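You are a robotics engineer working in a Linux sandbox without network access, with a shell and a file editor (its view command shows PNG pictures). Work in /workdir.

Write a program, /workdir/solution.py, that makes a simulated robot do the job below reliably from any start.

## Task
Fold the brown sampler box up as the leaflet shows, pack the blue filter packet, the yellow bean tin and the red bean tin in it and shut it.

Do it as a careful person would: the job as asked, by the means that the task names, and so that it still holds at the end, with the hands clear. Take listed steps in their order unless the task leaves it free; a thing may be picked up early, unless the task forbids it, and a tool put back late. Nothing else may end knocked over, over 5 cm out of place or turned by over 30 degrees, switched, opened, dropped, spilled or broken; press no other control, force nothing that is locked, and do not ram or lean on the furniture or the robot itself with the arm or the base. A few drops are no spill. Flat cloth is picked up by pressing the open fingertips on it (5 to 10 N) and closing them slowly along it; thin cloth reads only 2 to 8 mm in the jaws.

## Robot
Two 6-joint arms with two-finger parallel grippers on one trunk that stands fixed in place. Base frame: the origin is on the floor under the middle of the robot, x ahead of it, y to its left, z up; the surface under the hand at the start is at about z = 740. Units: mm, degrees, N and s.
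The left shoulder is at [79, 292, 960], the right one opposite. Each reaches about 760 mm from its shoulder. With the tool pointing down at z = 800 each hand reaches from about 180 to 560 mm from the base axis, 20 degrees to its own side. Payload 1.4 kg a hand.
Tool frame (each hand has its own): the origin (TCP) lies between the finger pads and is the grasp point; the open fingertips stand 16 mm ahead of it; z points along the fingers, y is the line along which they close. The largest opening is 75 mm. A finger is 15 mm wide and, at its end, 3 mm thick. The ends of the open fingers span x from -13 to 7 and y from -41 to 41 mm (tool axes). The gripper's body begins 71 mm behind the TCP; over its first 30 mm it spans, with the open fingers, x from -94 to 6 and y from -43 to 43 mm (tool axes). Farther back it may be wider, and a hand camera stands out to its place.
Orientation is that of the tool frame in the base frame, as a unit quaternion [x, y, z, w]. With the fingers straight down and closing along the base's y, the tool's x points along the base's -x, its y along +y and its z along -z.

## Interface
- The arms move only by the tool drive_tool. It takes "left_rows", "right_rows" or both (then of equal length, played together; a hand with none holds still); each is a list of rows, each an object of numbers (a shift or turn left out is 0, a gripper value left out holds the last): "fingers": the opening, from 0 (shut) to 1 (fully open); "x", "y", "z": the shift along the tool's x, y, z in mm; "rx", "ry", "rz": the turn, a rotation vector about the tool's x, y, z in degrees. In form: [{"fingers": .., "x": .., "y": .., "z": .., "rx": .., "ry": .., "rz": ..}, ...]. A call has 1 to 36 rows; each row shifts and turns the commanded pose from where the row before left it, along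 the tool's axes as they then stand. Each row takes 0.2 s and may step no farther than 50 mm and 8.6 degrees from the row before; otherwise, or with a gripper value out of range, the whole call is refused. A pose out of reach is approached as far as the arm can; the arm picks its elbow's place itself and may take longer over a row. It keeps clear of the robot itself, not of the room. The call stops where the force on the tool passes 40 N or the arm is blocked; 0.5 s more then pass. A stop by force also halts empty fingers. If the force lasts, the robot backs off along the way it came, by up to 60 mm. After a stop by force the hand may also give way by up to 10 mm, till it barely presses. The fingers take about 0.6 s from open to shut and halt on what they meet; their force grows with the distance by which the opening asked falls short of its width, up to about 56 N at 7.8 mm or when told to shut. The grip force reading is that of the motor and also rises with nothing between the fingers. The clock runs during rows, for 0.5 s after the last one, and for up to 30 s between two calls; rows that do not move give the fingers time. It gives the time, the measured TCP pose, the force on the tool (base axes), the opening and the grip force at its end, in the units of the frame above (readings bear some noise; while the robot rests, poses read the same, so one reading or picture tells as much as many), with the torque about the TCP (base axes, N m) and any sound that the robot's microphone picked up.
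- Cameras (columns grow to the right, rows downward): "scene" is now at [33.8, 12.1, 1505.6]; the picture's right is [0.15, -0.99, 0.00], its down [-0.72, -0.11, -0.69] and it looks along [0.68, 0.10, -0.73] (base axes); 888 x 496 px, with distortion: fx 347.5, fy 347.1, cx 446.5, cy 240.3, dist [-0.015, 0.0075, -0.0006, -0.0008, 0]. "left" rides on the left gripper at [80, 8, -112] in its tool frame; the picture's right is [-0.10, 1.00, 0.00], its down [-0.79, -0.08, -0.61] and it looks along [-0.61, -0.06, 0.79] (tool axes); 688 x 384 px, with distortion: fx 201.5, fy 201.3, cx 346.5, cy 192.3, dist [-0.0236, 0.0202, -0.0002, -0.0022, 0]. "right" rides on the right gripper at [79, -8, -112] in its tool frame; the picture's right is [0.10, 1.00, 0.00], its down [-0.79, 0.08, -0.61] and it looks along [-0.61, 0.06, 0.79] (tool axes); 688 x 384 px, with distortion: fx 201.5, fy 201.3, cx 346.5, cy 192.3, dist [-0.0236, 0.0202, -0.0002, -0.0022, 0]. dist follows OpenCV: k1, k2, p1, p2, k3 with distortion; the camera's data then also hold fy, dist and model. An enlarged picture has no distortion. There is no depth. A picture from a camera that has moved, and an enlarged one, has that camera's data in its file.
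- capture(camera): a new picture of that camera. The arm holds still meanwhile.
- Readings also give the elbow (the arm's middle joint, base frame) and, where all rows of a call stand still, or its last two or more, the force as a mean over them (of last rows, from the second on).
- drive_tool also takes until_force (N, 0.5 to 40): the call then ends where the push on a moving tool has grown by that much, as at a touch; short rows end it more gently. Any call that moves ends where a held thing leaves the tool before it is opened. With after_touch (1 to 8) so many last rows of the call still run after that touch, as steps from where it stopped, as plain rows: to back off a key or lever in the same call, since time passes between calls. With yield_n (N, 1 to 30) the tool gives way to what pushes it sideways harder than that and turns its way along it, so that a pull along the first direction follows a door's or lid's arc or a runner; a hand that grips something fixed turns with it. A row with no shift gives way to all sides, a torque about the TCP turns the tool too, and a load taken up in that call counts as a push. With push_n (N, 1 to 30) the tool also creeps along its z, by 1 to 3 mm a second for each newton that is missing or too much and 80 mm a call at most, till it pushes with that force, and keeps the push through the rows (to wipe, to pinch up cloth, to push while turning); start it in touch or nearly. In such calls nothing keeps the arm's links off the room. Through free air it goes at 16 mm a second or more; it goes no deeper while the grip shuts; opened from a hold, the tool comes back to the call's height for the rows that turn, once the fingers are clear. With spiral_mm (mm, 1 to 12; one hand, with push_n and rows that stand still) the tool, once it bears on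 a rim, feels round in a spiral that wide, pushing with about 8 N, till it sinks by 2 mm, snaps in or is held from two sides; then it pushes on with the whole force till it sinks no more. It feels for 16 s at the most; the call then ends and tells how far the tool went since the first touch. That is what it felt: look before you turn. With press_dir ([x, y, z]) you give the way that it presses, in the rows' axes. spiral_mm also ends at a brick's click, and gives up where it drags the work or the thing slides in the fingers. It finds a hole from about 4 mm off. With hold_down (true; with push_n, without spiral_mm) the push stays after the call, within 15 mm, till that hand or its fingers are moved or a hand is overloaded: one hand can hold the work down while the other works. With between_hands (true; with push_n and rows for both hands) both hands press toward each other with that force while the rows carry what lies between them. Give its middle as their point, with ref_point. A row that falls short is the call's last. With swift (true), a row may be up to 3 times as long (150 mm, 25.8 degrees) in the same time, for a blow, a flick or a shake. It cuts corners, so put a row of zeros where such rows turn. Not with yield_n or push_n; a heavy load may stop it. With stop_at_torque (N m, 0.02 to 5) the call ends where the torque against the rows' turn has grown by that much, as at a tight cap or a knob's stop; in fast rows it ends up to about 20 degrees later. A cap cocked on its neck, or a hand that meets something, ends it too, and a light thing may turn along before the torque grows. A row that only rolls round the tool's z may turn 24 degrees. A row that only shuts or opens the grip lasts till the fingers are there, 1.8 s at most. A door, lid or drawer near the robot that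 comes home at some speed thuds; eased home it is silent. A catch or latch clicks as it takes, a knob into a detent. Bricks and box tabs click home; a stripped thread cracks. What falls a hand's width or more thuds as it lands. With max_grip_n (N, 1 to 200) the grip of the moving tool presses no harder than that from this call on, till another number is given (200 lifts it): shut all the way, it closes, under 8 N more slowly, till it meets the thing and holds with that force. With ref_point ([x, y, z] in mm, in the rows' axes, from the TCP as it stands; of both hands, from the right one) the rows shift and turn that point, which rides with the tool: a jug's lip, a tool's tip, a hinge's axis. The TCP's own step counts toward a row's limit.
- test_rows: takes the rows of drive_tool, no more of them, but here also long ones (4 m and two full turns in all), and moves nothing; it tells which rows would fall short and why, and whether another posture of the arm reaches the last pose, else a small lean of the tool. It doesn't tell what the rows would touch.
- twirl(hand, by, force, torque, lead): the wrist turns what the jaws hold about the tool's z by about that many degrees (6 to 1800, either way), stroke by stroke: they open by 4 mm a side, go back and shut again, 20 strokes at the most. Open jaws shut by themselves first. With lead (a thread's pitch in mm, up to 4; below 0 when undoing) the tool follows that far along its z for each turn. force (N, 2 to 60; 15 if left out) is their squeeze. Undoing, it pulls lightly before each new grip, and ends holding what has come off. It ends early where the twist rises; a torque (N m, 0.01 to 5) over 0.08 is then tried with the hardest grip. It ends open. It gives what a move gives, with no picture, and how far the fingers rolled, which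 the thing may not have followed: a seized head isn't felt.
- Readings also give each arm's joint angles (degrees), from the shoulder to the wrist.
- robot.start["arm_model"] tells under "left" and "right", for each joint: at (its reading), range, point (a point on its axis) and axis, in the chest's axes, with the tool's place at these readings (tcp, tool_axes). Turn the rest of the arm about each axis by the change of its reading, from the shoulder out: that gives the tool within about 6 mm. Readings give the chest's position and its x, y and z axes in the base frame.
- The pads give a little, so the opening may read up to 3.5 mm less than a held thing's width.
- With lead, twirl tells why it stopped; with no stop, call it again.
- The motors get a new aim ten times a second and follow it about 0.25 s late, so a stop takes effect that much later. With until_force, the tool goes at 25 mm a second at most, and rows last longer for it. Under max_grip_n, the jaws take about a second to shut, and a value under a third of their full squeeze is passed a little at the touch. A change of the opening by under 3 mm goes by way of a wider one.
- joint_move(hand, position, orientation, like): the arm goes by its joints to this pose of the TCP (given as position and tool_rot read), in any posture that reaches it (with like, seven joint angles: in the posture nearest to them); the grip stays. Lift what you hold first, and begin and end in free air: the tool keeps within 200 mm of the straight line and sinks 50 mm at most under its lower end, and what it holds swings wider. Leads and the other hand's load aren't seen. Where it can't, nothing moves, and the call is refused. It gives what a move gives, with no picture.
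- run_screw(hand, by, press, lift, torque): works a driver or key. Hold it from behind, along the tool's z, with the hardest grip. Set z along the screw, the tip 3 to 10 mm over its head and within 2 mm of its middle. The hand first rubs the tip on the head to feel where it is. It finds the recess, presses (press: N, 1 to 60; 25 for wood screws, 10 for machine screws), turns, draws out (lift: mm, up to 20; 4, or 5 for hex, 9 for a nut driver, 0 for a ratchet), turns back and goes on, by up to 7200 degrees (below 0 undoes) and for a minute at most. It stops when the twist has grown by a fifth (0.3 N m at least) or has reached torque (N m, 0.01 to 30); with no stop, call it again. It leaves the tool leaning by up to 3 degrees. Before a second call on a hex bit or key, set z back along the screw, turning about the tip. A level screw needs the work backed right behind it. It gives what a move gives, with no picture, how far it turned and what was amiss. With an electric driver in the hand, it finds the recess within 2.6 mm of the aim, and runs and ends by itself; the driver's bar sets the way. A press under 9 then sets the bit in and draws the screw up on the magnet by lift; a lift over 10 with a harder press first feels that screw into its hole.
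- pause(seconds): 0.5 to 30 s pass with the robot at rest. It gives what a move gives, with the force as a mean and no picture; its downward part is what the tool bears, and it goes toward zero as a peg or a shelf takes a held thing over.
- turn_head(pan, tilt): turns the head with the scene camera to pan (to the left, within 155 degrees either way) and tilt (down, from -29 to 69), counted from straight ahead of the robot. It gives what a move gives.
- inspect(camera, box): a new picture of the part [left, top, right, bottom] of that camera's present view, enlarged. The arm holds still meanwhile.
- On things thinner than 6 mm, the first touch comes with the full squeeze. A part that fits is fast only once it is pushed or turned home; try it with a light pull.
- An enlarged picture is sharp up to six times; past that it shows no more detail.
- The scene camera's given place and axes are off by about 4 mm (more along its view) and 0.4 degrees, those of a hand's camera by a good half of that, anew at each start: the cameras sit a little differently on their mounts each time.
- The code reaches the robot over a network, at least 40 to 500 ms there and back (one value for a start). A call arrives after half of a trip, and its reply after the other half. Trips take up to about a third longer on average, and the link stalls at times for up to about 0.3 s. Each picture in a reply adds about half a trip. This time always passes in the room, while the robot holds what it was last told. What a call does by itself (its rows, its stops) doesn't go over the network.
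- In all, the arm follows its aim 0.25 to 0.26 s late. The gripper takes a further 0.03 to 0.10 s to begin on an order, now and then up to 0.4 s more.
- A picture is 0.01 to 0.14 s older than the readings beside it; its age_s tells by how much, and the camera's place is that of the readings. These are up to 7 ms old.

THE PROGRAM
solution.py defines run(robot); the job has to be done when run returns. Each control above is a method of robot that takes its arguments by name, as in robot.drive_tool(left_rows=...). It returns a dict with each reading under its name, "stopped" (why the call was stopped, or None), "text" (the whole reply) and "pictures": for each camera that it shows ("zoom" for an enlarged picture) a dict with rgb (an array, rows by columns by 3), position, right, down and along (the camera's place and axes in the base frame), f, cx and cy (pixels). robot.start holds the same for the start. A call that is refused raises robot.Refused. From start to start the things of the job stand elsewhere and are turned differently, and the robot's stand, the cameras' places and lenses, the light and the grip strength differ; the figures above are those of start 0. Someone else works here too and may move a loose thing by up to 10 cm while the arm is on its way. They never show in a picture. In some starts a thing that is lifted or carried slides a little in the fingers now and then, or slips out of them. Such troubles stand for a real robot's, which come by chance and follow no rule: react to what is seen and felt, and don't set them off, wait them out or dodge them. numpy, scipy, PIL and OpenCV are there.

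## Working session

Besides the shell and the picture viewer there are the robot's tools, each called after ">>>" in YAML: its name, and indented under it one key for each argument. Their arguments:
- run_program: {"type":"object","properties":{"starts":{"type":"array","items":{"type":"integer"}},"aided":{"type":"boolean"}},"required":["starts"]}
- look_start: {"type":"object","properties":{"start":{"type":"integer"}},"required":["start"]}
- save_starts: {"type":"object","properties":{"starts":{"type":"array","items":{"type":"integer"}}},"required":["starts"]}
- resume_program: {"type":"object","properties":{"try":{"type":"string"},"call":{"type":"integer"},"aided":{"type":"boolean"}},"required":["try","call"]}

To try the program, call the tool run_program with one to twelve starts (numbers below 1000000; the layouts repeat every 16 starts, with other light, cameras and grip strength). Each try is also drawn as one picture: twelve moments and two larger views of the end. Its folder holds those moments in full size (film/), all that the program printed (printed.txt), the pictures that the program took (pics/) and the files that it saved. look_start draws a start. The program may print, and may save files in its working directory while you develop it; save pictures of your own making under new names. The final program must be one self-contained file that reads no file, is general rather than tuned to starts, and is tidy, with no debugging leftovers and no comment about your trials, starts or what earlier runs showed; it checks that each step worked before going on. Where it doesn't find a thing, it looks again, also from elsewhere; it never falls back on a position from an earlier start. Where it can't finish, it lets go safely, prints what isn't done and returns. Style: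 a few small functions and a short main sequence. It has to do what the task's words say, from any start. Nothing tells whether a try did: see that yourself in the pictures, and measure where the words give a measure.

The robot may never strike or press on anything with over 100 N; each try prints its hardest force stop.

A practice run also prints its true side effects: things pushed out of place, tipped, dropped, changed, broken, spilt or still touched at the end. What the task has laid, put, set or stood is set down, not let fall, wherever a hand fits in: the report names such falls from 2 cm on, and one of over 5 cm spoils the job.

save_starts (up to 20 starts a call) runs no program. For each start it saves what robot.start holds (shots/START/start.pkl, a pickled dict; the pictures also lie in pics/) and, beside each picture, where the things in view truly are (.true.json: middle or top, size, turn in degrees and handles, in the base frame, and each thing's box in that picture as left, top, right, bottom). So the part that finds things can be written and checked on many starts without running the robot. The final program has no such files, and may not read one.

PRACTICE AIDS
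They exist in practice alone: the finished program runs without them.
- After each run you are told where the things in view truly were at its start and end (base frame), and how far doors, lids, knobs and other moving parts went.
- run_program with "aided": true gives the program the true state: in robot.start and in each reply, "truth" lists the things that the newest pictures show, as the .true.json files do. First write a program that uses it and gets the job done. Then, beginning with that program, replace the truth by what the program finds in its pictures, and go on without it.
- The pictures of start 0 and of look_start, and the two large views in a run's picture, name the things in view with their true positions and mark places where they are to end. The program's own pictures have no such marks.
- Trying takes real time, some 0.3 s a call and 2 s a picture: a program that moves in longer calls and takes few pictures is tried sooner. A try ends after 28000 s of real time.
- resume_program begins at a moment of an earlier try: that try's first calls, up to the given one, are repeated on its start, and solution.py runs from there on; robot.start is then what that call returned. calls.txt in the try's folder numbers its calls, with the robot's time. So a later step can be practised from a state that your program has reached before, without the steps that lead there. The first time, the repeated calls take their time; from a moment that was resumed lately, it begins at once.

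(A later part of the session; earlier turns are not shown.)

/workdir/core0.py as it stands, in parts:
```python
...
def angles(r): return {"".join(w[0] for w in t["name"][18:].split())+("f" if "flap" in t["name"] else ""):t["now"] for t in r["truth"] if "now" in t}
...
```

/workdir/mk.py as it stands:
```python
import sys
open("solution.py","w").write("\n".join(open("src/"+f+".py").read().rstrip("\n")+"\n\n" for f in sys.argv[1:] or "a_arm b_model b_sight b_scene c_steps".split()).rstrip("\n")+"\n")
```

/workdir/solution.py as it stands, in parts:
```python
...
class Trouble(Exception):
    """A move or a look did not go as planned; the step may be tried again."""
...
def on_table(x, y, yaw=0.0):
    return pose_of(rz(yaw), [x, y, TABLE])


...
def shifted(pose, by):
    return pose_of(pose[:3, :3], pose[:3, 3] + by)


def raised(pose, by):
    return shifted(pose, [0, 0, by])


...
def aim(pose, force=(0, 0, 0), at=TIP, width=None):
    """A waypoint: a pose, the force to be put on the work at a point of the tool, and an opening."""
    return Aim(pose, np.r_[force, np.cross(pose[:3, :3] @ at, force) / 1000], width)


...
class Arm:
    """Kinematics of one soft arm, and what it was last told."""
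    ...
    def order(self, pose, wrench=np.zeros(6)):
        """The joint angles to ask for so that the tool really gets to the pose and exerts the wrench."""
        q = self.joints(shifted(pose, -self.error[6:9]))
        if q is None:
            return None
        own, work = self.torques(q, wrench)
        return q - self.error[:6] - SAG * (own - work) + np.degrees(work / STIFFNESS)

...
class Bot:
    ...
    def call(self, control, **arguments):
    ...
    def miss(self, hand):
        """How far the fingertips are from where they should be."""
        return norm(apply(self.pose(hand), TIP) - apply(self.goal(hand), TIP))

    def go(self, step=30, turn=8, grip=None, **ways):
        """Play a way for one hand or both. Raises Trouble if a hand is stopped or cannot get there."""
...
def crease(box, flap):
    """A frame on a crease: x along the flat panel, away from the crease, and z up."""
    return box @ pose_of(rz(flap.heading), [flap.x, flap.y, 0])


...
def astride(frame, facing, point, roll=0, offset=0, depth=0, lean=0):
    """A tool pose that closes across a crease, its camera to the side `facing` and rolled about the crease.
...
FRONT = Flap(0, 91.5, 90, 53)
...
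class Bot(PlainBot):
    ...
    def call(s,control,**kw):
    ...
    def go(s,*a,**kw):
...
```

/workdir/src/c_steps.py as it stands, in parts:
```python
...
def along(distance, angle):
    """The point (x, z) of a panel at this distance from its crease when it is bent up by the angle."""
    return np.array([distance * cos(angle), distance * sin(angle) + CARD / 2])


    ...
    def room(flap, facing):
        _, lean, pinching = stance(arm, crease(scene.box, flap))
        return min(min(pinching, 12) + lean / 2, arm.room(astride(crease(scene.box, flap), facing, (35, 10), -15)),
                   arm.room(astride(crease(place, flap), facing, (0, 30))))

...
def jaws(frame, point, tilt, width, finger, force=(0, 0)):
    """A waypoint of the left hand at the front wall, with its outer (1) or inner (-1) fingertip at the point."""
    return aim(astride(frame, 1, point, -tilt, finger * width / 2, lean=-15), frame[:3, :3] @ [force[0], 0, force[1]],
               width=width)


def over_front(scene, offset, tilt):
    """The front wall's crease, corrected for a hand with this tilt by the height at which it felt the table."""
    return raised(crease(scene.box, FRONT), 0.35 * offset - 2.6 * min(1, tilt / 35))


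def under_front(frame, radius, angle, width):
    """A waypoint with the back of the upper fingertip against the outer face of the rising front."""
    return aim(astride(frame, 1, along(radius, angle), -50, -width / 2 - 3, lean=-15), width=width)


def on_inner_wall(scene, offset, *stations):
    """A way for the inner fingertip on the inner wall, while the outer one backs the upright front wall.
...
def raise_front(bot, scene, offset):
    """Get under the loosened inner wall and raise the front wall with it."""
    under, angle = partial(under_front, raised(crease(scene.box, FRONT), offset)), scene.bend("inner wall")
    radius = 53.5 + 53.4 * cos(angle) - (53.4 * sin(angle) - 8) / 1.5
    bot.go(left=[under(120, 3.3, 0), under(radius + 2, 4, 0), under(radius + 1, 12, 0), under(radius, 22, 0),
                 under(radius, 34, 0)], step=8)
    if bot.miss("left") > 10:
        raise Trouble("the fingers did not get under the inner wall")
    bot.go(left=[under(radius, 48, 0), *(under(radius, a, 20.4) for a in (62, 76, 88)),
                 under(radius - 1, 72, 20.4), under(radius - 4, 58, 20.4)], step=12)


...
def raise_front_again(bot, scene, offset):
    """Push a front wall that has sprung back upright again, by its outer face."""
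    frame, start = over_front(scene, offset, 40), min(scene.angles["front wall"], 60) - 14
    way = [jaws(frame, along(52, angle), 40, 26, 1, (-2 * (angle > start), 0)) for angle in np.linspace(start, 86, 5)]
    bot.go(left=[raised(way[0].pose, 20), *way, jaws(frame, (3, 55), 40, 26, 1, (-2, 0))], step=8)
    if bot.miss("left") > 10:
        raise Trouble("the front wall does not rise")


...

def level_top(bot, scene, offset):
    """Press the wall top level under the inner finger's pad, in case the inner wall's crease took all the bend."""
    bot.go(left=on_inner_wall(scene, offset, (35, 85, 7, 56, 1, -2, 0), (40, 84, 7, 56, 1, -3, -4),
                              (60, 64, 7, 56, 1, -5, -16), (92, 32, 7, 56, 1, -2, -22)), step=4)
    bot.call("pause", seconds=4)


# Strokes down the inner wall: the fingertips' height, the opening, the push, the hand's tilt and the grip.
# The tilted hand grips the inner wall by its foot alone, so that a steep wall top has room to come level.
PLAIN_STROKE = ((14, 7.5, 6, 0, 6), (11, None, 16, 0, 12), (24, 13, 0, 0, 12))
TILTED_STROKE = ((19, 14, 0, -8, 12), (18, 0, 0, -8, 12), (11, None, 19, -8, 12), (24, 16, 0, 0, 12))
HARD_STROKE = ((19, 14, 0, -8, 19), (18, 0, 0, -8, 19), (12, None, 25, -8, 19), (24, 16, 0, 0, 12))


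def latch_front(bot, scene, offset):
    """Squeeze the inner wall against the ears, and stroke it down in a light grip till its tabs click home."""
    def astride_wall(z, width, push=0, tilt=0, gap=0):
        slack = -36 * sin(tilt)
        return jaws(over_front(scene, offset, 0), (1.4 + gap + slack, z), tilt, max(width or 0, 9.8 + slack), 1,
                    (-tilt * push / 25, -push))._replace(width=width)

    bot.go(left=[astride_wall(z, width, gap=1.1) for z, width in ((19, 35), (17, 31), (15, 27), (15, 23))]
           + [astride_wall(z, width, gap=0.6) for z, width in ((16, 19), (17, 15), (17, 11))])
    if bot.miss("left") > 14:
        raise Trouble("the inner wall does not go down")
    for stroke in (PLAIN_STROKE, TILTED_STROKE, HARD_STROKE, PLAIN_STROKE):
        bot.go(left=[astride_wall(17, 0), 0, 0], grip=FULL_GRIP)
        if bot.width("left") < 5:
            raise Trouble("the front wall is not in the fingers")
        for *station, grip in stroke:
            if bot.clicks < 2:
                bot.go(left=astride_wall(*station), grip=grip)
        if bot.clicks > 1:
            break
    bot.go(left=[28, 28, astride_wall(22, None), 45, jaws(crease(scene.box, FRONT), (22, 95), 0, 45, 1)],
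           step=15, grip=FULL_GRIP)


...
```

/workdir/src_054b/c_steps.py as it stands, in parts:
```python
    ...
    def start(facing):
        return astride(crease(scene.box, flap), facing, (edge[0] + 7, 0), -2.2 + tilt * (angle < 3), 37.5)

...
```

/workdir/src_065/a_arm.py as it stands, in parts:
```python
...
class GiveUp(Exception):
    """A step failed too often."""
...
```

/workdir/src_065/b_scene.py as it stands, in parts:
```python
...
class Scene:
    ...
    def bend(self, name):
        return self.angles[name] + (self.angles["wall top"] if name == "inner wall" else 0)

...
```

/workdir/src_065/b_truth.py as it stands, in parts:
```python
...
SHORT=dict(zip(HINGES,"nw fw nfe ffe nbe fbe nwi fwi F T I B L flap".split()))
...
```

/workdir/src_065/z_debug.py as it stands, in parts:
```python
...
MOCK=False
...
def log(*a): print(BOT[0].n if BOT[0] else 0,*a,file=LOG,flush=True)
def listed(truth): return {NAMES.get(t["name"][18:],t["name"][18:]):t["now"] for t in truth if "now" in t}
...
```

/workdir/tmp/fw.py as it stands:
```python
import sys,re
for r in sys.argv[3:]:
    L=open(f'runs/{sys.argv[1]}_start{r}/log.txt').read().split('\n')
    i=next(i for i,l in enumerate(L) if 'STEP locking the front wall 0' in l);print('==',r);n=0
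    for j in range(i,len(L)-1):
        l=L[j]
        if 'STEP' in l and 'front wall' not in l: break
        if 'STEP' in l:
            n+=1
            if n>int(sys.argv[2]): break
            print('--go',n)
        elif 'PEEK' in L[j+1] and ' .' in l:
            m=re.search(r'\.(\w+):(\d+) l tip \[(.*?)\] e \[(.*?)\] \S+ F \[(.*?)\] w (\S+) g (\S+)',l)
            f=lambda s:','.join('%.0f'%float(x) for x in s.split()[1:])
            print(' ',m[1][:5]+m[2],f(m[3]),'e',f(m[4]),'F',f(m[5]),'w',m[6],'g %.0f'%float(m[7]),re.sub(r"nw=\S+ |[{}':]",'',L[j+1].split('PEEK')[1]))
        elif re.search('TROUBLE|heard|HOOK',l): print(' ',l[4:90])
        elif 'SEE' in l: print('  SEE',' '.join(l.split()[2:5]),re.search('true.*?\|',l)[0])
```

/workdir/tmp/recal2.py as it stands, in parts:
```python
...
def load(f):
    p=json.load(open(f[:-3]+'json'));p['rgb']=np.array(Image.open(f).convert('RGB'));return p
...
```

```bash
cd /workdir && python3 tmp/fw.py 067 2 2 10 2>/dev/null | grep -v "latch1[27]" | cut -c1-110; python3 tmp/fw.py 067 3 1 9 2>/dev/null | grep -v "latch1[27]" | cut -c1-110; cat src/z_debug.py
```

```text
== 2
--go 1
  HOOK bad
  start1 96,55 e 0,0 F 3,3 w 19.8 g 0  fw=88 F=85 T=10 I=36
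  bend_1 70,59 e -4,17 F 18,31 w 47.3 g 0  fw=88 F=91 T=14 I=49
  bend_2 72,52 e 0,0 F 0,16 w 37.5 g 0  fw=88 F=90 T=22 I=80
  TROUBLE stopped in row 9 (left hand): the force on the tool passed its limit at 41 N (
  SEE F=43 T=64 I=75 true  |
--go 2
  raise4 82,61 e -3,3 F 2,0 w 26.1 g 0  fw=88 F=90 T=11 I=46
  TROUBLE stopped in row 12 (left hand): the force on the tool passed its limit at 44 N 
  SEE F=49 T=23 I=32 true  |
== 10
--go 1
  HOOK bad
  start1 96,55 e 0,-0 F 2,2 w 19.9 g 0  fw=88 F=86 T=21 I=19
  bend_1 70,62 e -4,19 F 18,31 w 47.3 g 0  fw=87 F=91 T=32 I=28
  bend_2 73,49 e -4,27 F 3,38 w 37.8 g 1  fw=87 F=91 T=61 I=36
  latch7 75,54 e 0,0 F -1,17 w 35.8 g 2  fw=87 F=90 T=66 I=33
  TROUBLE stopped in row 2 (left hand): the force on the tool passed its limit at 48 N (
  SEE F=49 T=80 I=101 true  |
--go 2
  raise4 82,60 e -3,1 F 3,-1 w 25.9 g 0  fw=88 F=89 T=39 I=19
  TROUBLE stopped in row 13 (left hand): the force on the tool passed its limit at 41 N 
  SEE F=53 T=20 I=31 true  |
== 1
--go 1
  HOOK bad
  start1 97,54 e 2,-1 F 3,2 w 20.0 g 0  fw=92 F=88 T=8 I=20
  bend_1 72,45 e -2,3 F 4,4 w 47.4 g 0  fw=92 F=90 T=22 I=69
  bend_2 75,25 e -2,3 F 1,4 w 37.1 g 1  fw=92 F=88 T=19 I=119
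  latch7 85,19 e -3,5 F -1,5 w 13.6 g 20  fw=92 F=91 T=40 I=130
  latch20 90,93 e -1,-2 F 1,-1 w 45.5 g 0  fw=92 F=52 T=32 I=72
  SEE F=51 T=44 I=60 true F 52 T 32 I 72 |
--go 2
  raise4 84,59 e -1,1 F 3,1 w 26.0 g 1  fw=92 F=87 T=32 I=72
  TROUBLE stopped in row 13 (left hand): the force on the tool passed its limit at 44 N 
  SEE F=51 T=43 I=60 true  |
--go 3
  raise4 84,59 e -1,1 F 3,1 w 26.3 g 0  fw=91 F=87 T=32 I=72
  TROUBLE stopped in row 13 (left hand): the force on the tool passed its limit at 43 N 
  SEE F=51 T=43 I=60 true  |
== 9
--go 1
  HOOK bad plain
  start1 98,56 e 2,-2 F 3,2 w 19.9 g 0  fw=88 F=88 T=10 I=20
  bend_1 71,49 e -3,4 F 3,4 w 47.8 g 0  fw=88 F=90 T=23 I=66
  bend_2 75,26 e -2,2 F 1,3 w 37.2 g 2  fw=88 F=87 T=21 I=116
  latch7 91,17 e 3,0 F 4,-1 w 8.6 g 46  fw=89 F=91 T=54 I=124
  latch20 91,92 e -0,-3 F -1,-2 w 45.2 g 0  fw=88 F=52 T=33 I=71
  SEE F=50 T=49 I=56 true F 52 T 33 I 71 |
--go 2
  raise4 84,61 e 0,0 F 2,0 w 26.1 g 0  fw=88 F=85 T=33 I=71
  TROUBLE stopped in row 13 (left hand): the force on the tool passed its limit at 46 N 
  SEE F=50 T=46 I=57 true  |
--go 3
  raise4 85,59 e 0,-1 F 2,-1 w 26.1 g 1  fw=87 F=85 T=33 I=71
  level2 87,37 e 0,-0 F 5,25 w 28.7 g 10  F 87.1, T 59.3, I 82.8
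  catch3 77,21 e 0,0 F 4,1 w 33.8 g 1  fw=89 F=87 T=44 I=102
  latch7 88,14 e -0,-3 F 2,-5 w 10.5 g 5  fw=89 F=90 T=53 I=119
  latch20 90,93 e -2,-2 F -1,-1 w 45.3 g 0  fw=88 F=52 T=34 I=71
  SEE F=50 T=49 I=56 true F 52 T 34 I 71 |
import pickle, sys, time
np.set_printoptions(precision=1, suppress=True, linewidth=200)
NAMES={"right side":"near wall","left side":"far wall","right front ear":"near front ear","left front ear":"far front ear","right back ear":"near back ear","left back ear":"far back ear","right lid wing":"near wing","left lid wing":"far wing"}
HINGES=list(NAMES.values())+["front wall","wall top","inner wall","back wall","lid","lid flap"]
SHORT=dict(zip(HINGES,"nw fw nfe ffe nbe fbe nwi fwi F T I B L flap".split()))
MOCK=False
LOG=open("log.txt","w");T0=time.time();BOT=[None];REC=[]
def log(*a): print(BOT[0].n if BOT[0] else 0,*a,file=LOG,flush=True)
def listed(truth): return {NAMES.get(t["name"][18:],t["name"][18:]):t["now"] for t in truth if "now" in t}
PlainBot=Bot
class Bot(PlainBot):
    def __init__(s,robot): s.n=0;BOT[0]=s;s.scene=None;s.truth=[];super().__init__(robot)
    def call(s,control,**kw):
        try: r=super().call(control,**kw)
        except Trouble as e: log("  REFUSED",str(e)[:150]);raise
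        s.n+=1
        odd=[l[:230] for l in r["text"].split("\n") if l.startswith(("heard","stopped","left hand","right hand"))] if control in("drive_tool","joint_move","pause") else []
        if odd: log("  TEXT",odd)
        if control in("capture","inspect") and not MOCK:
            s.truth=r.get("truth") or [];c=s.scene;cam=kw["camera"];pic=r["pictures"]["zoom" if control=="inspect" else cam];f=sys._getframe(1);who=[]
            while f and len(who)<6: who.append(f.f_code.co_name);f=f.f_back
            REC.append(dict(n=s.n,cam=cam,zoom=control=="inspect",who=who,pic={k:v for k,v in pic.items() if k!="rgb"},truth=s.truth,box=c.box,angles=dict(c.angles),touched=list(c.touched),goods=dict(c.goods),lens=c.lens,tones=dict(c.card_tones),
                arms={h:dict(error=a.error.copy(),mount=a.mount) for h,a in s.arms.items()}));pickle.dump(REC,open("rec.pkl","wb"))
        return r
    def go(s,*a,**kw):
        f=sys._getframe(1)
        while f.f_code.co_name in("go","land","lift","travel"): f=f.f_back
        try: super().go(*a,**kw)
        finally:
            for h in SIDE:
                if h in kw:
                    Bi=inv(s.scene.box) if s.scene.box is not None else np.eye(4);T=s.pose(h);G=s.goal(h);r=s.reading
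                    log("   .%s:%d"%(f.f_code.co_name,f.f_lineno-f.f_code.co_firstlineno),h[0],"tip",apply(Bi@T,TIP),"e",Bi[:3,:3]@(apply(T,TIP)-apply(G,TIP)),"%.1f"%apart(T,G)[1],"F",(Bi[:3,:3]@r[h+"_ft_force"]).round().astype(int),"w",r[h+"_grip_width"],"g",r[h+"_grip_force"])
            if not MOCK and s.robot.start.get("truth") and f.f_code.co_name in("start_top","raise_front_again","bend_top","catch_inner_wall","latch_front","tuck_lid","lead_flap") and "left" in kw:
                A=listed(s.call("capture",camera="left")["truth"])
                log("    PEEK"," ".join("%s=%.0f"%(SHORT[k],A[k]) for k in(("back wall","lid","lid flap","near wing","far wing") if f.f_code.co_name in("tuck_lid","lead_flap") else("near wall","far wall","front wall","wall top","inner wall")) if k in A))
PlainScene=Scene
class Scene(PlainScene):
    def __init__(s,bot): bot.scene=s;s.off=np.zeros(3);s.first=True;super().__init__(bot)
    def box_error(s):
        t=[t for t in s.bot.truth if t["name"]=="brown sampler box"]
        return np.r_[s.box[:2,3]-t[0]["centre"][:2],(yaw_of(s.box)-t[0]["yaw"])%360-180]-s.off if t else np.zeros(3)
    def learn_arm(s,hand):
        if s.first: s.first=False;s.off=s.box_error();log("LAYOUT","-","-",s.box[:2,3],"%.0f"%yaw_of(s.box),"off",s.off,"near far row",s.near,s.far,s.row,"home",s.home[0,3])
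        super().learn_arm(hand);log("CAL",hand,s.bot.arms[hand].error,"%.2f"%s.card_tones[hand])
    def read_box(s,*a):
        old=s.box;names=list(unknown(s.touched));ok=super().read_box(*a);T=listed(s.bot.truth)
        log("  SEE"," ".join("%s=%.0f"%(SHORT[k],v) for k,v in s.angles.items() if abs(v)>1),"| q %.2f"%Q[0],"true"," ".join("%s %.0f"%(SHORT[k],T[k]) for k in names if k in T),"| %s %.0f moved %s err %s"%(s.box[:2,3],yaw_of(s.box),untwist(inv(old)@s.box)[[0,1,5]],s.box_error()));return ok
    def locate(s):
        d=super().locate();log("  LOC q %.2f moved %.1f err"%(Q[0],d),s.box_error());return d
    def find_good(s,sight,name,place,reach):
        ok=super().find_good(sight,name,place,reach);t=[t for t in s.bot.truth if t["name"]==name and "centre" in t]
        log("  GOOD",name[:3],ok,reach,s.goods.get(name),"err",*([s.goods[name][:2]-t[0]["centre"][:2]-s.off[:2],"%.0f"%(((s.goods[name][2]-t[0]["yaw"]+90)%180-90)*("blue" in name)),"z %.0f"%t[0]["centre"][2]] if t and ok else []));return ok
Q=[0];plain_track=track
def track(*a): r=plain_track(*a);Q[0]=r[0];return r
def repeat(bot, scene, what, done, action, *arguments, tries=4):
    for i in range(tries):
        if done(): return
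        log("STEP",what,i,"t %.0f real %.0f cpu %.0f"%(bot.reading["t"],time.time()-T0,time.process_time()))
        try: action(bot,scene,*arguments)
        except Trouble as e:
            log("TROUBLE",str(e)[:150]);bot.back_off();scene.look_again()
    if not done(): log("GIVEUP",what);raise GiveUp(what)

plain_stance=stance
def stance(arm,frame):
    r=plain_stance(arm,frame)
    if sys._getframe(1).f_code.co_name=="pinch": log("  STANCE",r[0],r[1],"%.0f"%r[2])
    return r
```

```bash
cd /workdir && cp -r src src_067 && python3 - <<'E'
import re
p='src/c_steps.py';s=open(p).read()
old=s[s.index('    frame, start = over_front(scene, offset, 40), min('):s.index('    if bot.miss("left") > 10:\n        raise Trouble("the front wall does not rise")')]
new='''    frame, start = over_front(scene, offset, 50), min(scene.angles["front wall"], 60) - 14
    way = [jaws(frame, along(radius, angle), 50, 34, 1, (-3 * (angle > start), 0))
           for radius, angle in np.linspace((52, start), (45, 87), 6)]
    bot.go(left=[raised(way[0].pose, 20), *way], step=8)
'''
s=s.replace(old,new)
old=s[s.index('def level_top'):s.index('# Strokes down the inner wall')]
new='''def level_top(bot, scene, offset, tilt=70, inward=2):
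    """Press the wall top level under the inner finger's pad, in case the inner wall's crease took all the bend."""
    def pad(top, beyond, *force):
        return top, 180 - tilt - top, beyond, tilt, 0, *force

    bot.go(left=on_inner_wall(scene, offset, pad(30, 5, -5, 3), pad(33, 5, -6, 0), pad(38, 5, -6, -14),
                              pad(90, 6, -inward, -16)), step=4)
    for press in range(19, 36, 3):
        bot.go(left=on_inner_wall(scene, offset, *[pad(90, 6, -inward, -press)] * 2))
        if bot.reading["left_ft_force"][2] > 30:
            break
    bot.call("pause", seconds=4)
    bot.go(left=on_inner_wall(scene, offset, pad(90, 6, -inward, -press), pad(50, 6, -5, 0)), step=4)


'''
s=s.replace(old,new)
s=s.replace('HARD_STROKE = ((19, 14, 0, -8, 19), (18, 0, 0, -8, 19), (12, None, 25, -8, 19), (24, 16, 0, 0, 12))\n','')
s=s.replace('(PLAIN_STROKE, TILTED_STROKE, HARD_STROKE, PLAIN_STROKE)','(PLAIN_STROKE, TILTED_STROKE, PLAIN_STROKE)')
open(p,'w').write(s)
E
python3 mk.py; grep -h LAYOUT runs/067_start*/log.txt; grep -n "home" src/b_scene.py; python3 - <<'E'
import pickle,glob,numpy as np
import solution as S
np.set_printoptions(precision=0,suppress=True)
st=pickle.load(open(sorted(glob.glob('shots/*/start.pkl'))[0],'rb'))
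arm=S.Arm('left',st)
class Sc: pass
import re
for hx in (330,350,380,410):
  for hy in (0,40,80):
    sc=Sc();sc.box=S.on_table(hx,hy,0)
    out=[]
    for tilt in (50,64,70,76):
        w=S.on_inner_wall(sc,0,*[(90,90-tilt,6,tilt,0,-2,-30)]*2)[0]
        out.append((tilt,round(w.width),round(arm.room(w.pose)),arm.order(w.pose,w.wrench)[3:]))
    print(hx,hy,out)
E
```

```text
5 LAYOUT - - [497.  -94.4] -20 off [-1.  -0.4  0.1] near far row 304 676 275 home 416.0
5 LAYOUT - - [ 494.7 -135.7] -25 off [ 0.7 -4.7  0.4] near far row 304 685 275 home 416.0
5 LAYOUT - - [ 315.9 -261.7] -24 off [ 1.9  2.3 -0.3] near far row 202 532 261 home 372.0
5 LAYOUT - - [ 453.5 -243.7] -17 off [ 1.5 -3.7  0.3] near far row 253 619 261 home 385.0
5 LAYOUT - - [ 307.4 -266.1] -24 off [-6.6 -2.1 -0.2] near far row 193 523 261 home 363.0
5 LAYOUT - - [ 454.1 -243.5] -17 off [ 2.1 -3.5  0.5] near far row 256 622 252 home 385.0
5 LAYOUT - - [ 395.1 -222.5] 4 off [ 5.1 -6.5 -0.9] near far row 223 565 275 home 385.0
5 LAYOUT - - [ 379.3 -251.1] -27 off [ 2.3 -0.1  0.2] near far row 202 577 275 home 385.0
5 LAYOUT - - [ 445.2 -131.6] 9 off [-7.8 -2.6  0.2] near far row 295 688 275 home 407.0
5 LAYOUT - - [ 368.  -151.5] -8 off [-7.  -0.5 -0.6] near far row 244 640 275 home 385.0
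5 LAYOUT - - [452.9 -94.7] -38 off [ 0.9 -2.7  0.4] near far row 301 670 275 home 413.0
5 LAYOUT - - [367.8 -25.6] -28 off [-2.2  5.4 -0.3] near far row 208 541 275 home 381.0
61:        self.home = on_table(max(self.near + 112, min(385, self.far - 160)), -95)
62:        self.second_home = on_table(max(self.near + 120, self.home[0, 3]), 35)
142:        poses = viewpoints(arm, (self.box[:3, 3] + self.home[:3, 3]) / 2, self.far - 110)
330 0 [(50, 20, 9, array([-18.,  62.,  31.])), (64, 34, 9, array([-41.,  49.,  37.])), (70, 41, 9, array([-54.,  43.,  42.])), (76, 61, 7, array([-71.,  37.,  51.]))]
330 40 [(50, 20, 9, array([-13.,  59.,  21.])), (64, 34, 9, array([-32.,  46.,  24.])), (70, 41, 9, array([-43.,  40.,  29.])), (76, 61, 9, array([-58.,  34.,  37.]))]
330 80 [(50, 20, 9, array([-6., 56., 10.])), (64, 34, 9, array([-17.,  44.,   8.])), (70, 41, 9, array([-22.,  39.,   9.])), (76, 61, 9, array([-30.,  34.,  12.]))]
350 0 [(50, 20, 16, array([-15.,  61.,  30.])), (64, 34, 16, array([-37.,  49.,  36.])), (70, 41, 16, array([-49.,  43.,  42.])), (76, 61, 13, array([-65.,  37.,  50.]))]
350 40 [(50, 20, 16, array([-10.,  59.,  21.])), (64, 34, 16, array([-28.,  46.,  24.])), (70, 41, 16, array([-38.,  40.,  29.])), (76, 61, 16, array([-53.,  34.,  37.]))]
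350 80 [(50, 20, 16, array([-4., 56., 10.])), (64, 34, 16, array([-14.,  45.,   9.])), (70, 41, 16, array([-20.,  39.,  11.])), (76, 61, 13, array([-29.,  34.,  14.]))]
380 0 [(50, 20, 26, array([-10.,  61.,  28.])), (64, 34, 26, array([-31.,  49.,  35.])), (70, 41, 26, array([-42.,  43.,  41.])), (76, 61, 20, array([-58.,  36.,  49.]))]
380 40 [(50, 20, 26, array([-6., 58., 20.])), (64, 34, 26, array([-22.,  46.,  24.])), (70, 41, 23, array([-33.,  40.,  29.])), (76, 61, 17, array([-47.,  34.,  37.]))]
380 80 [(50, 20, 26, array([ 0., 56., 10.])), (64, 34, 25, array([-11.,  45.,  11.])), (70, 41, 19, array([-17.,  39.,  13.])), (76, 61, 13, array([-26.,  34.,  17.]))]
410 0 [(50, 20, 36, array([-5., 61., 27.])), (64, 34, 32, array([-25.,  48.,  34.])), (70, 41, 27, array([-36.,  43.,  40.])), (76, 61, 23, array([-51.,  36.,  49.]))]
410 40 [(50, 20, 36, array([-1., 58., 19.])), (64, 34, 28, array([-17.,  46.,  24.])), (70, 41, 23, array([-27.,  40.,  29.])), (76, 61, 17, array([-41.,  34.,  37.]))]
410 80 [(50, 20, 36, array([ 4., 56., 10.])), (64, 34, 25, array([-7., 45., 12.])), (70, 41, 19, array([-13.,  39.,  15.])), (76, 61, 13, array([-23.,  34.,  20.]))]
```

```bash
cd /workdir && python3 - <<'E'
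import pickle,glob,numpy as np
import solution as S
np.set_printoptions(precision=0,suppress=True)
st=pickle.load(open(sorted(glob.glob('shots/*/start.pkl'))[0],'rb'))
arm=S.Arm('left',st)
class Sc: pass
for hx in (360,385,416):
  for lean in (-15,0,-30):
   for fx in (0,-40,40):
    box=S.on_table(hx,-95,0);fr=S.crease(box,S.FRONT._replace(x=fx))
    out=[]
    for tilt,w in ((56,28),(62,32),(66,36),(70,41)):
        pose=S.astride(fr,1,(-13,52),-tilt,-w/2,lean=lean);a=S.aim(pose,(0,-2,-30))
        q=arm.order(pose,a.wrench)
        out.append((tilt,round(arm.room(pose)),q[3:]))
    print(hx,lean,fx,out)
E
```

```text
360 -15 0 [(56, 19, array([-25.,  64.,  47.])), (62, 19, array([-36.,  59.,  51.])), (66, 19, array([-44.,  56.,  54.])), (70, 19, array([-52.,  52.,  57.]))]
360 -15 -40 [(56, 6, array([-32.,  66.,  50.])), (62, 6, array([-44.,  61.,  53.])), (66, 6, array([-52.,  58.,  56.])), (70, 6, array([-61.,  55.,  60.]))]
360 -15 40 [(56, 32, array([-18.,  62.,  45.])), (62, 32, array([-28.,  57.,  48.])), (66, 32, array([-36.,  54.,  52.])), (70, 29, array([-44.,  51.,  56.]))]
360 0 0 [(56, 30, array([-5., 56., 34.])), (62, 30, array([-14.,  51.,  37.])), (66, 30, array([-22.,  47.,  40.])), (70, 27, array([-30.,  43.,  44.]))]
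360 0 -40 [(56, 17, array([-13.,  57.,  38.])), (62, 17, array([-23.,  52.,  41.])), (66, 17, array([-31.,  48.,  43.])), (70, 17, array([-40.,  45.,  47.]))]
360 0 40 [(56, 38, array([ 3., 55., 31.])), (62, 32, array([-6., 50., 34.])), (66, 29, array([-13.,  47.,  37.])), (70, 26, array([-21.,  43.,  41.]))]
360 -30 0 [(56, 11, array([-41.,  76.,  55.])), (62, 11, array([-52.,  72.,  59.])), (66, 6, array([-59.,  69.,  61.])), (70, -2, array([-67.,  67.,  65.]))]
360 -30 -40 [(56, -3, array([-48.,  79.,  58.])), (62, -3, array([-60.,  75.,  61.])), (66, -3, array([-68.,  73.,  63.])), (70, -11, array([-75.,  70.,  66.]))]
360 -30 40 [(56, 24, array([-34.,  73.,  53.])), (62, 22, array([-45.,  69.,  57.])), (66, 15, array([-51.,  66.,  60.])), (70, 7, array([-59.,  64.,  63.]))]
385 -15 0 [(56, 27, array([-21.,  63.,  45.])), (62, 27, array([-31.,  58.,  49.])), (66, 27, array([-39.,  55.,  52.])), (70, 25, array([-47.,  51.,  56.]))]
385 -15 -40 [(56, 14, array([-27.,  64.,  48.])), (62, 14, array([-39.,  60.,  52.])), (66, 14, array([-47.,  56.,  55.])), (70, 14, array([-55.,  53.,  58.]))]
385 -15 40 [(56, 41, array([-14.,  61.,  43.])), (62, 41, array([-24.,  57.,  47.])), (66, 41, array([-31.,  53.,  50.])), (70, 34, array([-39.,  50.,  54.]))]
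385 0 0 [(56, 38, array([ 0., 56., 32.])), (62, 33, array([-9., 50., 35.])), (66, 30, array([-16.,  47.,  38.])), (70, 26, array([-24.,  43.,  42.]))]
385 0 -40 [(56, 25, array([-8., 56., 36.])), (62, 25, array([-18.,  51.,  38.])), (66, 25, array([-25.,  48.,  41.])), (70, 25, array([-34.,  44.,  45.]))]
385 0 40 [(56, 37, array([ 8., 55., 30.])), (62, 32, array([-0., 50., 32.])), (66, 28, array([-7., 46., 35.])), (70, 25, array([-15.,  42.,  39.]))]
385 -30 0 [(56, 19, array([-37.,  74.,  54.])), (62, 19, array([-47.,  70.,  58.])), (66, 12, array([-54.,  67.,  60.])), (70, 4, array([-62.,  65.,  64.]))]
385 -30 -40 [(56, 6, array([-43.,  77.,  56.])), (62, 6, array([-55.,  73.,  59.])), (66, 3, array([-62.,  70.,  62.])), (70, -5, array([-70.,  68.,  65.]))]
385 -30 40 [(56, 32, array([-30.,  72.,  52.])), (62, 27, array([-40.,  68.,  56.])), (66, 20, array([-47.,  65.,  59.])), (70, 13, array([-54.,  62.,  62.]))]
416 -15 0 [(56, 38, array([-15.,  62.,  44.])), (62, 38, array([-25.,  57.,  48.])), (66, 38, array([-33.,  54.,  51.])), (70, 32, array([-41.,  50.,  55.]))]
416 -15 -40 [(56, 24, array([-22.,  63.,  46.])), (62, 24, array([-33.,  58.,  50.])), (66, 24, array([-41.,  55.,  53.])), (70, 23, array([-49.,  52.,  57.]))]
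416 -15 40 [(56, 47, array([-8., 61., 42.])), (62, 43, array([-18.,  56.,  46.])), (66, 40, array([-25.,  52.,  49.])), (70, 37, array([-33.,  49.,  53.]))]
416 0 0 [(56, 37, array([ 6., 55., 30.])), (62, 32, array([-2., 50., 33.])), (66, 29, array([-9., 46., 36.])), (70, 25, array([-17.,  43.,  39.]))]
416 0 -40 [(56, 35, array([-2., 56., 33.])), (62, 33, array([-11.,  51.,  36.])), (66, 30, array([-18.,  47.,  39.])), (70, 27, array([-26.,  43.,  42.]))]
416 0 40 [(56, 37, array([15., 55., 28.])), (62, 31, array([ 7., 49., 30.])), (66, 28, array([ 0., 46., 33.])), (70, 24, array([-7., 42., 37.]))]
416 -30 0 [(56, 29, array([-32.,  72.,  52.])), (62, 25, array([-42.,  68.,  56.])), (66, 18, array([-49.,  65.,  59.])), (70, 11, array([-55.,  63.,  63.]))]
416 -30 -40 [(56, 16, array([-38.,  75.,  54.])), (62, 16, array([-49.,  71.,  58.])), (66, 10, array([-56.,  68.,  61.])), (70, 2, array([-63.,  66.,  64.]))]
416 -30 40 [(56, 43, array([-26.,  70.,  51.])), (62, 33, array([-35.,  66.,  55.])), (66, 26, array([-41.,  63.,  58.])), (70, 19, array([-48.,  61.,  62.]))]
```

```bash
cd /workdir && python3 - <<'E'
import pickle,glob,numpy as np
import solution as S
np.set_printoptions(precision=0,suppress=True)
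st=pickle.load(open(sorted(glob.glob('shots/*/start.pkl'))[0],'rb'))
arm=S.Arm('right',st)
for facing,fx in ((1,-45),(1,-30),(-1,-50),(1,50)):
  for lean in (-15,0,15):
    out=[]
    for hx in (360,416):
     for tilt in (50,60):
        box=S.on_table(hx,-95,0);fr=S.crease(box,S.FRONT._replace(x=fx))
        pose=S.astride(fr,facing,(3,58),tilt,lean=lean);a=S.aim(pose,(0,0,-20))
        behind=S.shifted(S.raised(pose,6),-85*pose[:3,2]);b2=S.shifted(behind,[-20,-50,45])
        q=arm.order(pose,a.wrench)
        out.append((hx,tilt,round(arm.room(pose)),round(arm.room(b2)),q[3:]))
    print(facing,fx,lean,out)
E
ls runs/067_start5/film | head -30; ls runs/067_start5/pics | tail -8; grep -n "level_top" runs/067_start5/log.txt
```

```text
1 -45 -15 [(360, 50, 4, -10, array([-22.,  67.,  48.])), (360, 60, 4, -10, array([-41.,  59.,  53.])), (416, 50, 23, 9, array([-14.,  64.,  44.])), (416, 60, 23, 9, array([-31.,  56.,  49.]))]
1 -45 0 [(360, 50, 15, 8, array([-3., 57., 36.])), (360, 60, 15, 8, array([-18.,  49.,  40.])), (416, 50, 34, 27, array([ 7., 56., 32.])), (416, 60, 34, 27, array([-7., 47., 35.]))]
1 -45 15 [(360, 50, 28, 27, array([21., 51., 21.])), (360, 60, 28, 26, array([12., 42., 20.])), (416, 50, 37, 18, array([33., 50., 16.])), (416, 60, 27, 16, array([26., 42., 13.]))]
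1 -30 -15 [(360, 50, 9, -5, array([-20.,  66.,  47.])), (360, 60, 9, -5, array([-38.,  58.,  52.])), (416, 50, 28, 14, array([-12.,  64.,  43.])), (416, 60, 28, 14, array([-28.,  56.,  48.]))]
1 -30 0 [(360, 50, 20, 13, array([-0., 57., 35.])), (360, 60, 20, 13, array([-15.,  48.,  38.])), (416, 50, 39, 32, array([10., 56., 31.])), (416, 60, 34, 28, array([-3., 47., 34.]))]
1 -30 15 [(360, 50, 33, 25, array([24., 51., 19.])), (360, 60, 27, 23, array([15., 42., 18.])), (416, 50, 36, 15, array([37., 50., 14.])), (416, 60, 27, 14, array([30., 42., 12.]))]
-1 -50 -15 [(360, 50, -31, -59, array([  13.,   49., -145.])), (360, 60, -31, -44, array([   1.,   41., -146.])), (416, 50, -38, -56, array([  25.,   49., -153.])), (416, 60, -40, -43, array([  15.,   41., -154.]))]
-1 -50 0 [(360, 50, -12, -41, array([ -14.,   58., -126.])), (360, 60, -8, -51, array([ -34.,   50., -122.])), (416, 50, -18, -46, array([  -4.,   55., -133.])), (416, 60, -15, -54, array([ -20.,   47., -129.]))]
-1 -50 15 [(360, 50, 1, -15, array([ -35.,   73., -114.])), (360, 60, 4, -16, array([ -58.,   67., -109.])), (416, 50, -5, -22, array([ -27.,   68., -120.])), (416, 60, 0, -22, array([ -46.,   61., -115.]))]
1 50 -15 [(360, 50, 36, 22, array([-8., 63., 41.])), (360, 60, 36, 22, array([-24.,  55.,  47.])), (416, 50, 51, 40, array([ 1., 61., 38.])), (416, 60, 43, 32, array([-14.,  53.,  44.]))]
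1 50 0 [(360, 50, 43, 38, array([14., 55., 29.])), (360, 60, 33, 28, array([ 2., 46., 32.])), (416, 50, 42, 36, array([26., 54., 26.])), (416, 60, 32, 28, array([14., 46., 29.]))]
1 50 15 [(360, 50, 36, 10, array([43., 50., 13.])), (360, 60, 27, 8, array([37., 42., 10.])), (416, 50, 12, -12, array([63., 50.,  9.])), (416, 60, 18, -14, array([57., 42.,  6.]))]
00_0s.png
01_33s.png
02_72s.png
03_104s.png
04_149s.png
05_208s.png
06_342s.png
07_493s.png
08_649s.png
09_747s.png
10_837s.png
11_952s.png
546_zoom.json
546_zoom.png
555_zoom.json
555_zoom.png
557_zoom.json
557_zoom.png
566_zoom.json
566_zoom.png
311:350    .level_top:2 l tip [-2.5 87.1 33.9] e [-2.5  0.5 -1.9] 0.5 F [-3  4 26] w 29.6 g 24.0
367:408    .level_top:2 l tip [-2.1 77.  59.8] e [-2.1 -9.5 23.9] 6.1 F [-2  8 34] w 25.1 g 0.1
396:439    .level_top:2 l tip [-1.3 87.3 34.7] e [-1.3  0.8 -1.2] 0.2 F [ 1  5 22] w 27.8 g 11.0
```

```bash
cd /workdir && for d in runs/067_start*; do echo $d $(grep "STEP locking the front wall 0" $d/log.txt | sed 's/.* t /t /') last: $(grep STEP $d/log.txt | tail -1 | sed 's/.* t /t /') $(stat -c %y $d/log.txt | cut -c12-19); done; nproc
```

```text
runs/067_start0 t 762 real 889 cpu 20 last: t 840 real 998 cpu 22 14:54:15
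runs/067_start1 t 469 real 624 cpu 17 last: t 584 real 802 cpu 20 14:50:55
runs/067_start10 t 592 real 787 cpu 18 last: t 808 real 1092 cpu 23 14:55:30
runs/067_start151 t 686 real 852 cpu 19 last: t 808 real 1029 cpu 22 14:55:25
runs/067_start154 t 576 real 741 cpu 17 last: t 651 real 838 cpu 19 14:52:11
runs/067_start167 t 602 real 771 cpu 18 last: t 717 real 925 cpu 20 14:52:40
runs/067_start2 t 655 real 779 cpu 18 last: t 817 real 985 cpu 21 14:55:44
runs/067_start3 t 472 real 624 cpu 17 last: t 577 real 794 cpu 19 14:50:22
runs/067_start4 t 560 real 726 cpu 18 last: t 720 real 970 cpu 21 14:55:25
runs/067_start5 t 564 real 688 cpu 16 last: t 914 real 1166 cpu 22 14:57:05
runs/067_start8 t 640 real 844 cpu 21 last: t 765 real 1016 cpu 25 14:54:09
runs/067_start9 t 584 real 740 cpu 18 last: t 732 real 951 cpu 21 14:55:09
2
```

```bash
cd /workdir && cat > src/z_hooks.py <<'E'
def peek(s,hand,*names):
    if MOCK: return
    A=listed(s.call("capture",camera=hand)["truth"]);log("    PEEK",{SHORT[k]:A[k] for k in names if k in A})
DebugBot=Bot
class Bot(DebugBot):
    def go(s,*a,**kw):
        f=sys._getframe(1)
        if f.f_code.co_name=="level_top" and len(kw["left"])==9:
            for i in (0,3,6): DebugBot.go(s,left=kw["left"][i:i+3],step=4);peek(s,"left","front wall","wall top","inner wall")
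            return
        DebugBot.go(s,*a,**kw)
        if f.f_code.co_name=="level_top": peek(s,"left","front wall","wall top","inner wall")
plain_roll=roll_front
ROLLS=[0]
VARIANTS=((70,2),(66,4),(70,6))
plain_level=level_top
def level_top(bot,scene,offset):
    v=VARIANTS[(int(abs(bot.robot.start["pictures"]["scene"]["position"][0])*10)+ROLLS[0])%3];log("HOOK level",v)
    plain_level(bot,scene,offset,*v)
def wider(way,by=10):
    return [w._replace(pose=shifted(w.pose,by/2*w.pose[:3,1]*np.sign(w.pose[1,1])),width=w.width+by) for w in way]
def roll_front(bot,scene):
    global start_top,bend_top,STROKES
    keep=start_top,bend_top,STROKES
    ROLLS[0]+=1
    if ROLLS[0]==1:
        log("HOOK bad")
        def start_top(bot,scene,offset):
            bot.go(left=[under_front(over_front(scene, offset, 50), 69, angle, 20.4) for angle in (52, 66, 80, 94)], step=12)
        def bend_top(bot,scene,offset):
            bot.go(left=wider(on_inner_wall(scene,offset,(8,20,8,48,.5,-2.2,0),(8,22,34,48,1,-2,0),(15,50,36,42,1,-3,-1),(20,66,36,30,1,-3,-2)))
                   +on_inner_wall(scene,offset,(20,66,36,30,1,-3,-2),(50,88,43,0,2,0,-1.3),(70,70,43,0,2,0,-1.3)),step=5)
        STROKES=STROKES[:1]
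    else: STROKES=STROKES[:2]
    try: plain_roll(bot,scene)
    finally: start_top,bend_top,STROKES=keep
plain_ear=fold_ear
def fold_ear(bot,scene,name,least):
    if "back" in name: raise GiveUp("TEST END")
    plain_ear(bot,scene,name,least)
E
python3 - <<'E'
p='/workdir/src/c_steps.py';s=open(p).read()
s=s.replace('for stroke in (PLAIN_STROKE, TILTED_STROKE, PLAIN_STROKE):','for stroke in STROKES:')
s=s.replace('(11, None, 19, -8, 12), (24, 16, 0, 0, 12))\n','(11, None, 19, -8, 12), (24, 16, 0, 0, 12))\nSTROKES = (PLAIN_STROKE, TILTED_STROKE, PLAIN_STROKE)\n')
open(p,'w').write(s)
E
python3 mk.py a_arm b_model b_sight b_scene c_steps z_debug z_hooks && python3 mock.py 9 | tail -3; grep -A25 "locking the front wall 0" tmp/mock/log.txt | cut -c1-150; cat mock.py | head -60
```

```text
START 9
Not done: TEST END, and all that comes after it
  t 550 calls 299
225 STEP locking the front wall 0 t 412 real 1 cpu 2
225 HOOK bad
226   LOC q 0.00 moved 0.0 err [0. 0. 0.]
227    .roll_front:8 l tip [ -0.  213.6   7.3] e [-0.  0. -0.] 0.0 F [0 0 0] w 2.5 g 0
228    .roll_front:9 l tip [  0.7 213.4   0.1] e [ 0.7 -0.2  0.8] 0.2 F [0 0 5] w 2.5 g 0
229    .raise_front:4 l tip [ -0.  169.1  47.9] e [-0.  0. -0.] 0.0 F [0 0 0] w 2.5 g 0
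230    .raise_front:8 l tip [ -0.  146.2  63. ] e [-0.  0. -0.] 0.0 F [0 0 0] w 20.4 g 0
231    .start_top:1 l tip [-0.  95.2 56.7] e [-0.  0. -0.] 0.0 F [0 0 0] w 20.4 g 0
232    .bend_top:1 l tip [-0.9 77.8 22.7] e [-0.9  0.9 -1.3] 0.3 F [0 0 0] w 37.4 g 0
233    .latch_front:7 l tip [-0.  88.  16.2] e [-0.  0. -0.] 0.0 F [0 0 0] w 11.0 g 0
234    .latch_front:12 l tip [-0.  88.  16.2] e [-0.  0. -0.] 0.0 F [0 0 0] w 8.5 g 0
235    .latch_front:17 l tip [-4.4 92.   7.7] e [-4.4  4.  -5.5] 1.3 F [0 0 0] w 7.5 g 0
236    .latch_front:17 l tip [-12.   98.7  -4.2] e [-12.   10.7 -14.4] 3.4 F [0 0 0] w 7.5 g 0
237    .latch_front:17 l tip [-0.  86.4 23.2] e [-0.  0. -0.] 0.0 F [0 0 0] w 13.0 g 0
238    .latch_front:20 l tip [-0. 91. 95.] e [-0.  0. -0.] 0.0 F [0 0 0] w 45.0 g 0
239    .park:3 l tip [ -0.  91. 110.] e [-0.  0. -0.] 0.0 F [0 0 0] w 45.0 g 0
240   SEE F=90 T=7 I=13 nw=90 nfe=88 nbe=-42 fw=90 ffe=88 fbe=-42 | q 0.00 true  | [381. -95.] 0 moved [0. 0. 0.] err [0. 0. 0.]
240 STEP locking the front wall 1 t 445 real 2 cpu 2
241   LOC q 0.00 moved 0.0 err [0. 0. 0.]
242    .roll_front:8 l tip [ -0.  213.6   7.3] e [-0.  0. -0.] 0.0 F [0 0 0] w 2.5 g 0
243    .roll_front:9 l tip [  0.7 213.4   0.1] e [ 0.7 -0.2  0.8] 0.2 F [0 0 5] w 2.5 g 0
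244    .roll_front:13 l tip [ -0.  213.6  27.3] e [-0.  0. -0.] 0.0 F [0 0 0] w 2.5 g 0
245    .start_top:2 l tip [-0.  95.2 56.7] e [-0.  0. -0.] 0.0 F [0 0 0] w 20.4 g 0
246    .start_top:3 l tip [-12.9  98.7  27.2] e [-12.9  11.7 -21.3] 5.5 F [0 0 0] w 23.8 g 0
247    .bend_top:3 l tip [-14.  106.6  10.5] e [-14.   20.7 -28.6] 7.8 F [0 0 0] w 23.8 g 0
248    .catch_inner_wall:3 l tip [-0.9 77.4 20.9] e [-0.9  0.9 -1.3] 0.3 F [0 0 0] w 37.4 g 0
import sys,pickle,os,json,glob,numpy as np
os.makedirs("tmp/mock",exist_ok=True);src=open("solution.py").read();os.chdir("tmp/mock")
S=type(sys)("s");exec(compile(src,"solution.py","exec"),S.__dict__);S.MOCK=True
globals().update({k:v for k,v in S.__dict__.items() if not k.startswith("__")})
def stack(): 
    f=sys._getframe();o=[]
    while f: o.append(f);f=f.f_back
    return o
class Robot:
    class Refused(Exception): pass
    def __init__(s,n):
        s.start=pickle.load(open(f"../../shots/{n}/start.pkl","rb"));s.T={h:read_pose(s.start,h) for h in SIDE};s.t=0;s.w={h:75 for h in SIDE};s.worst={}
        s.start["truth"]=[t for f in glob.glob(f"../../shots/{n}/pics/*.true.json") for t in (lambda d:d if isinstance(d,list) else d["things"])(json.load(open(f)))]
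    def reply(s,dt):
        s.t+=dt;r=dict(t=s.t,stopped=None,text="",truth=[],pictures={k:s.start["pictures"].get(k,s.start["pictures"]["scene"]) for k in("left","right","scene","zoom")})
        names=[f.f_code.co_name for f in stack()]
        for h,T in s.T.items():
            w=s.w[h]
            if w<3: w=53 if "pick" in names or "put" in names else 8.5 if "hold_front" in names or "latch_front" in names else 2.5
            r.update({h+"_position":T[:3,3],h+"_tool_rot":Rotation.from_matrix(T[:3,:3]).as_quat(),h+"_ft_force":np.array([0,0,5.1*("land" in names)]),h+"_torque":np.zeros(3),h+"_grip_width":w,h+"_grip_force":0})
        return r
    def note(s,hands):
        fr=[f for f in stack() if f.f_code.co_name=="bend" or f.f_code.co_name=="step"]
        who=next(f.f_code.co_name for f in stack()[3:] if f.f_code.co_name not in("call","go","land","lift","travel","hover"))
        key=((fr[0].f_locals.get("what") if fr else ""),who);b=S.BOT[0]
        d=norm(apply(s.T["left"],WRIST)-apply(s.T["right"],WRIST));o=s.worst.setdefault(key,[999,99,0,0,999])
        o[0]=min(o[0],d)
        for h in hands:
            q=b.arms[h].joints(s.T[h]);m=np.minimum(q-LOW,HIGH-q)
            if m.min()<o[1]: o[1]=m.min();o[2]=m.argmin()+1
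            o[4]=min(o[4],apply(s.T[h],WRIST)[0]-30,apply(s.T[h],CAMERA)[0]-13 if apply(s.T[h],CAMERA)[2]<930 else 999)
        o[3]=max(o[3],TIPPED[0]);TIPPED[0]=0
    def drive_tool(s,max_grip_n=None,**kw):
        for i in range(len(list(kw.values())[0])):
            for k,rows in kw.items():
                r=rows[i];h=k[:-5];v=np.array([r[c] for c in("x","y","z","rx","ry","rz")]);assert norm(v[:3])<=50 and norm(v[3:])<=8.6 and len(rows)<=36
                s.T[h]=s.T[h]@twist(v);s.w[h]=r.get("fingers",s.w[h]/75)*75
            s.note([k[:-5] for k in kw])
        return s.reply(.2*len(rows)+.8)
    def joint_move(s,hand,position,orientation,like): s.T[hand]=pose_of(Rotation.from_quat(orientation).as_matrix(),position);s.note([hand]);return s.reply(2)
    def pause(s,seconds): return s.reply(seconds)
    def capture(s,**k): return s.reply(.3)
    inspect=turn_head=capture
TIPPED=[0];wr=S.Arm.within_reach
def within(s,p): o=wr(s,p);TIPPED[0]=max(TIPPED[0],apart(o,p)[1]*(apply(p,TIP)[2]<800 or "lid" in str([f.f_code.co_name for f in stack()[:8]]))*(sys._getframe(1).f_code.co_name=="command"));return o
S.Arm.within_reach=within
LAY={0:(305,450,720),1:(305,340,740),2:(205,340,575),3:(200,393,572),4:(295,445,610),5:(245,390,630),6:(215,350,570),8:(305,445,700),9:(214,510,541),10:(190,295,515),11:(295,505,620),12:(295,345,645),13:(245,342,595),14:(245,350,640),15:(308,345,700)}
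def read_box(s,*a):
    f=[f.f_code.co_name for f in stack()];a=s.angles;n=s.touched[-1] if s.touched else None
    if "pinch" in f: a[n]+=5
    elif "fold_wall" in f: a.update({k:-42 for k in s.touched[1:]})
    elif "roll_front" in f:
        s.k=getattr(s,"k",0)+1;a.update(zip(("front wall","wall top","inner wall"),[(90,7,13),(51,50,50),(90,81,98)][s.k-1]))
    elif "lift_lid" in f: a["back wall"]=16
    elif "raise_back" in f: a["back wall"]=40
    elif "press_lid" in f: a["back wall"]=a["lid"]=90
    s.touched=[];return True
def find_blank(s,sight):
    T={t["name"]:t for t in s.bot.robot.start["truth"]};t=T["brown sampler box"];s.box=on_table(*t["centre"][:2],(t["yaw"])%360-180)
    s.goods={n:np.r_[T[n]["centre"][:2],T[n]["yaw"]] for n in GOODS};return True
```

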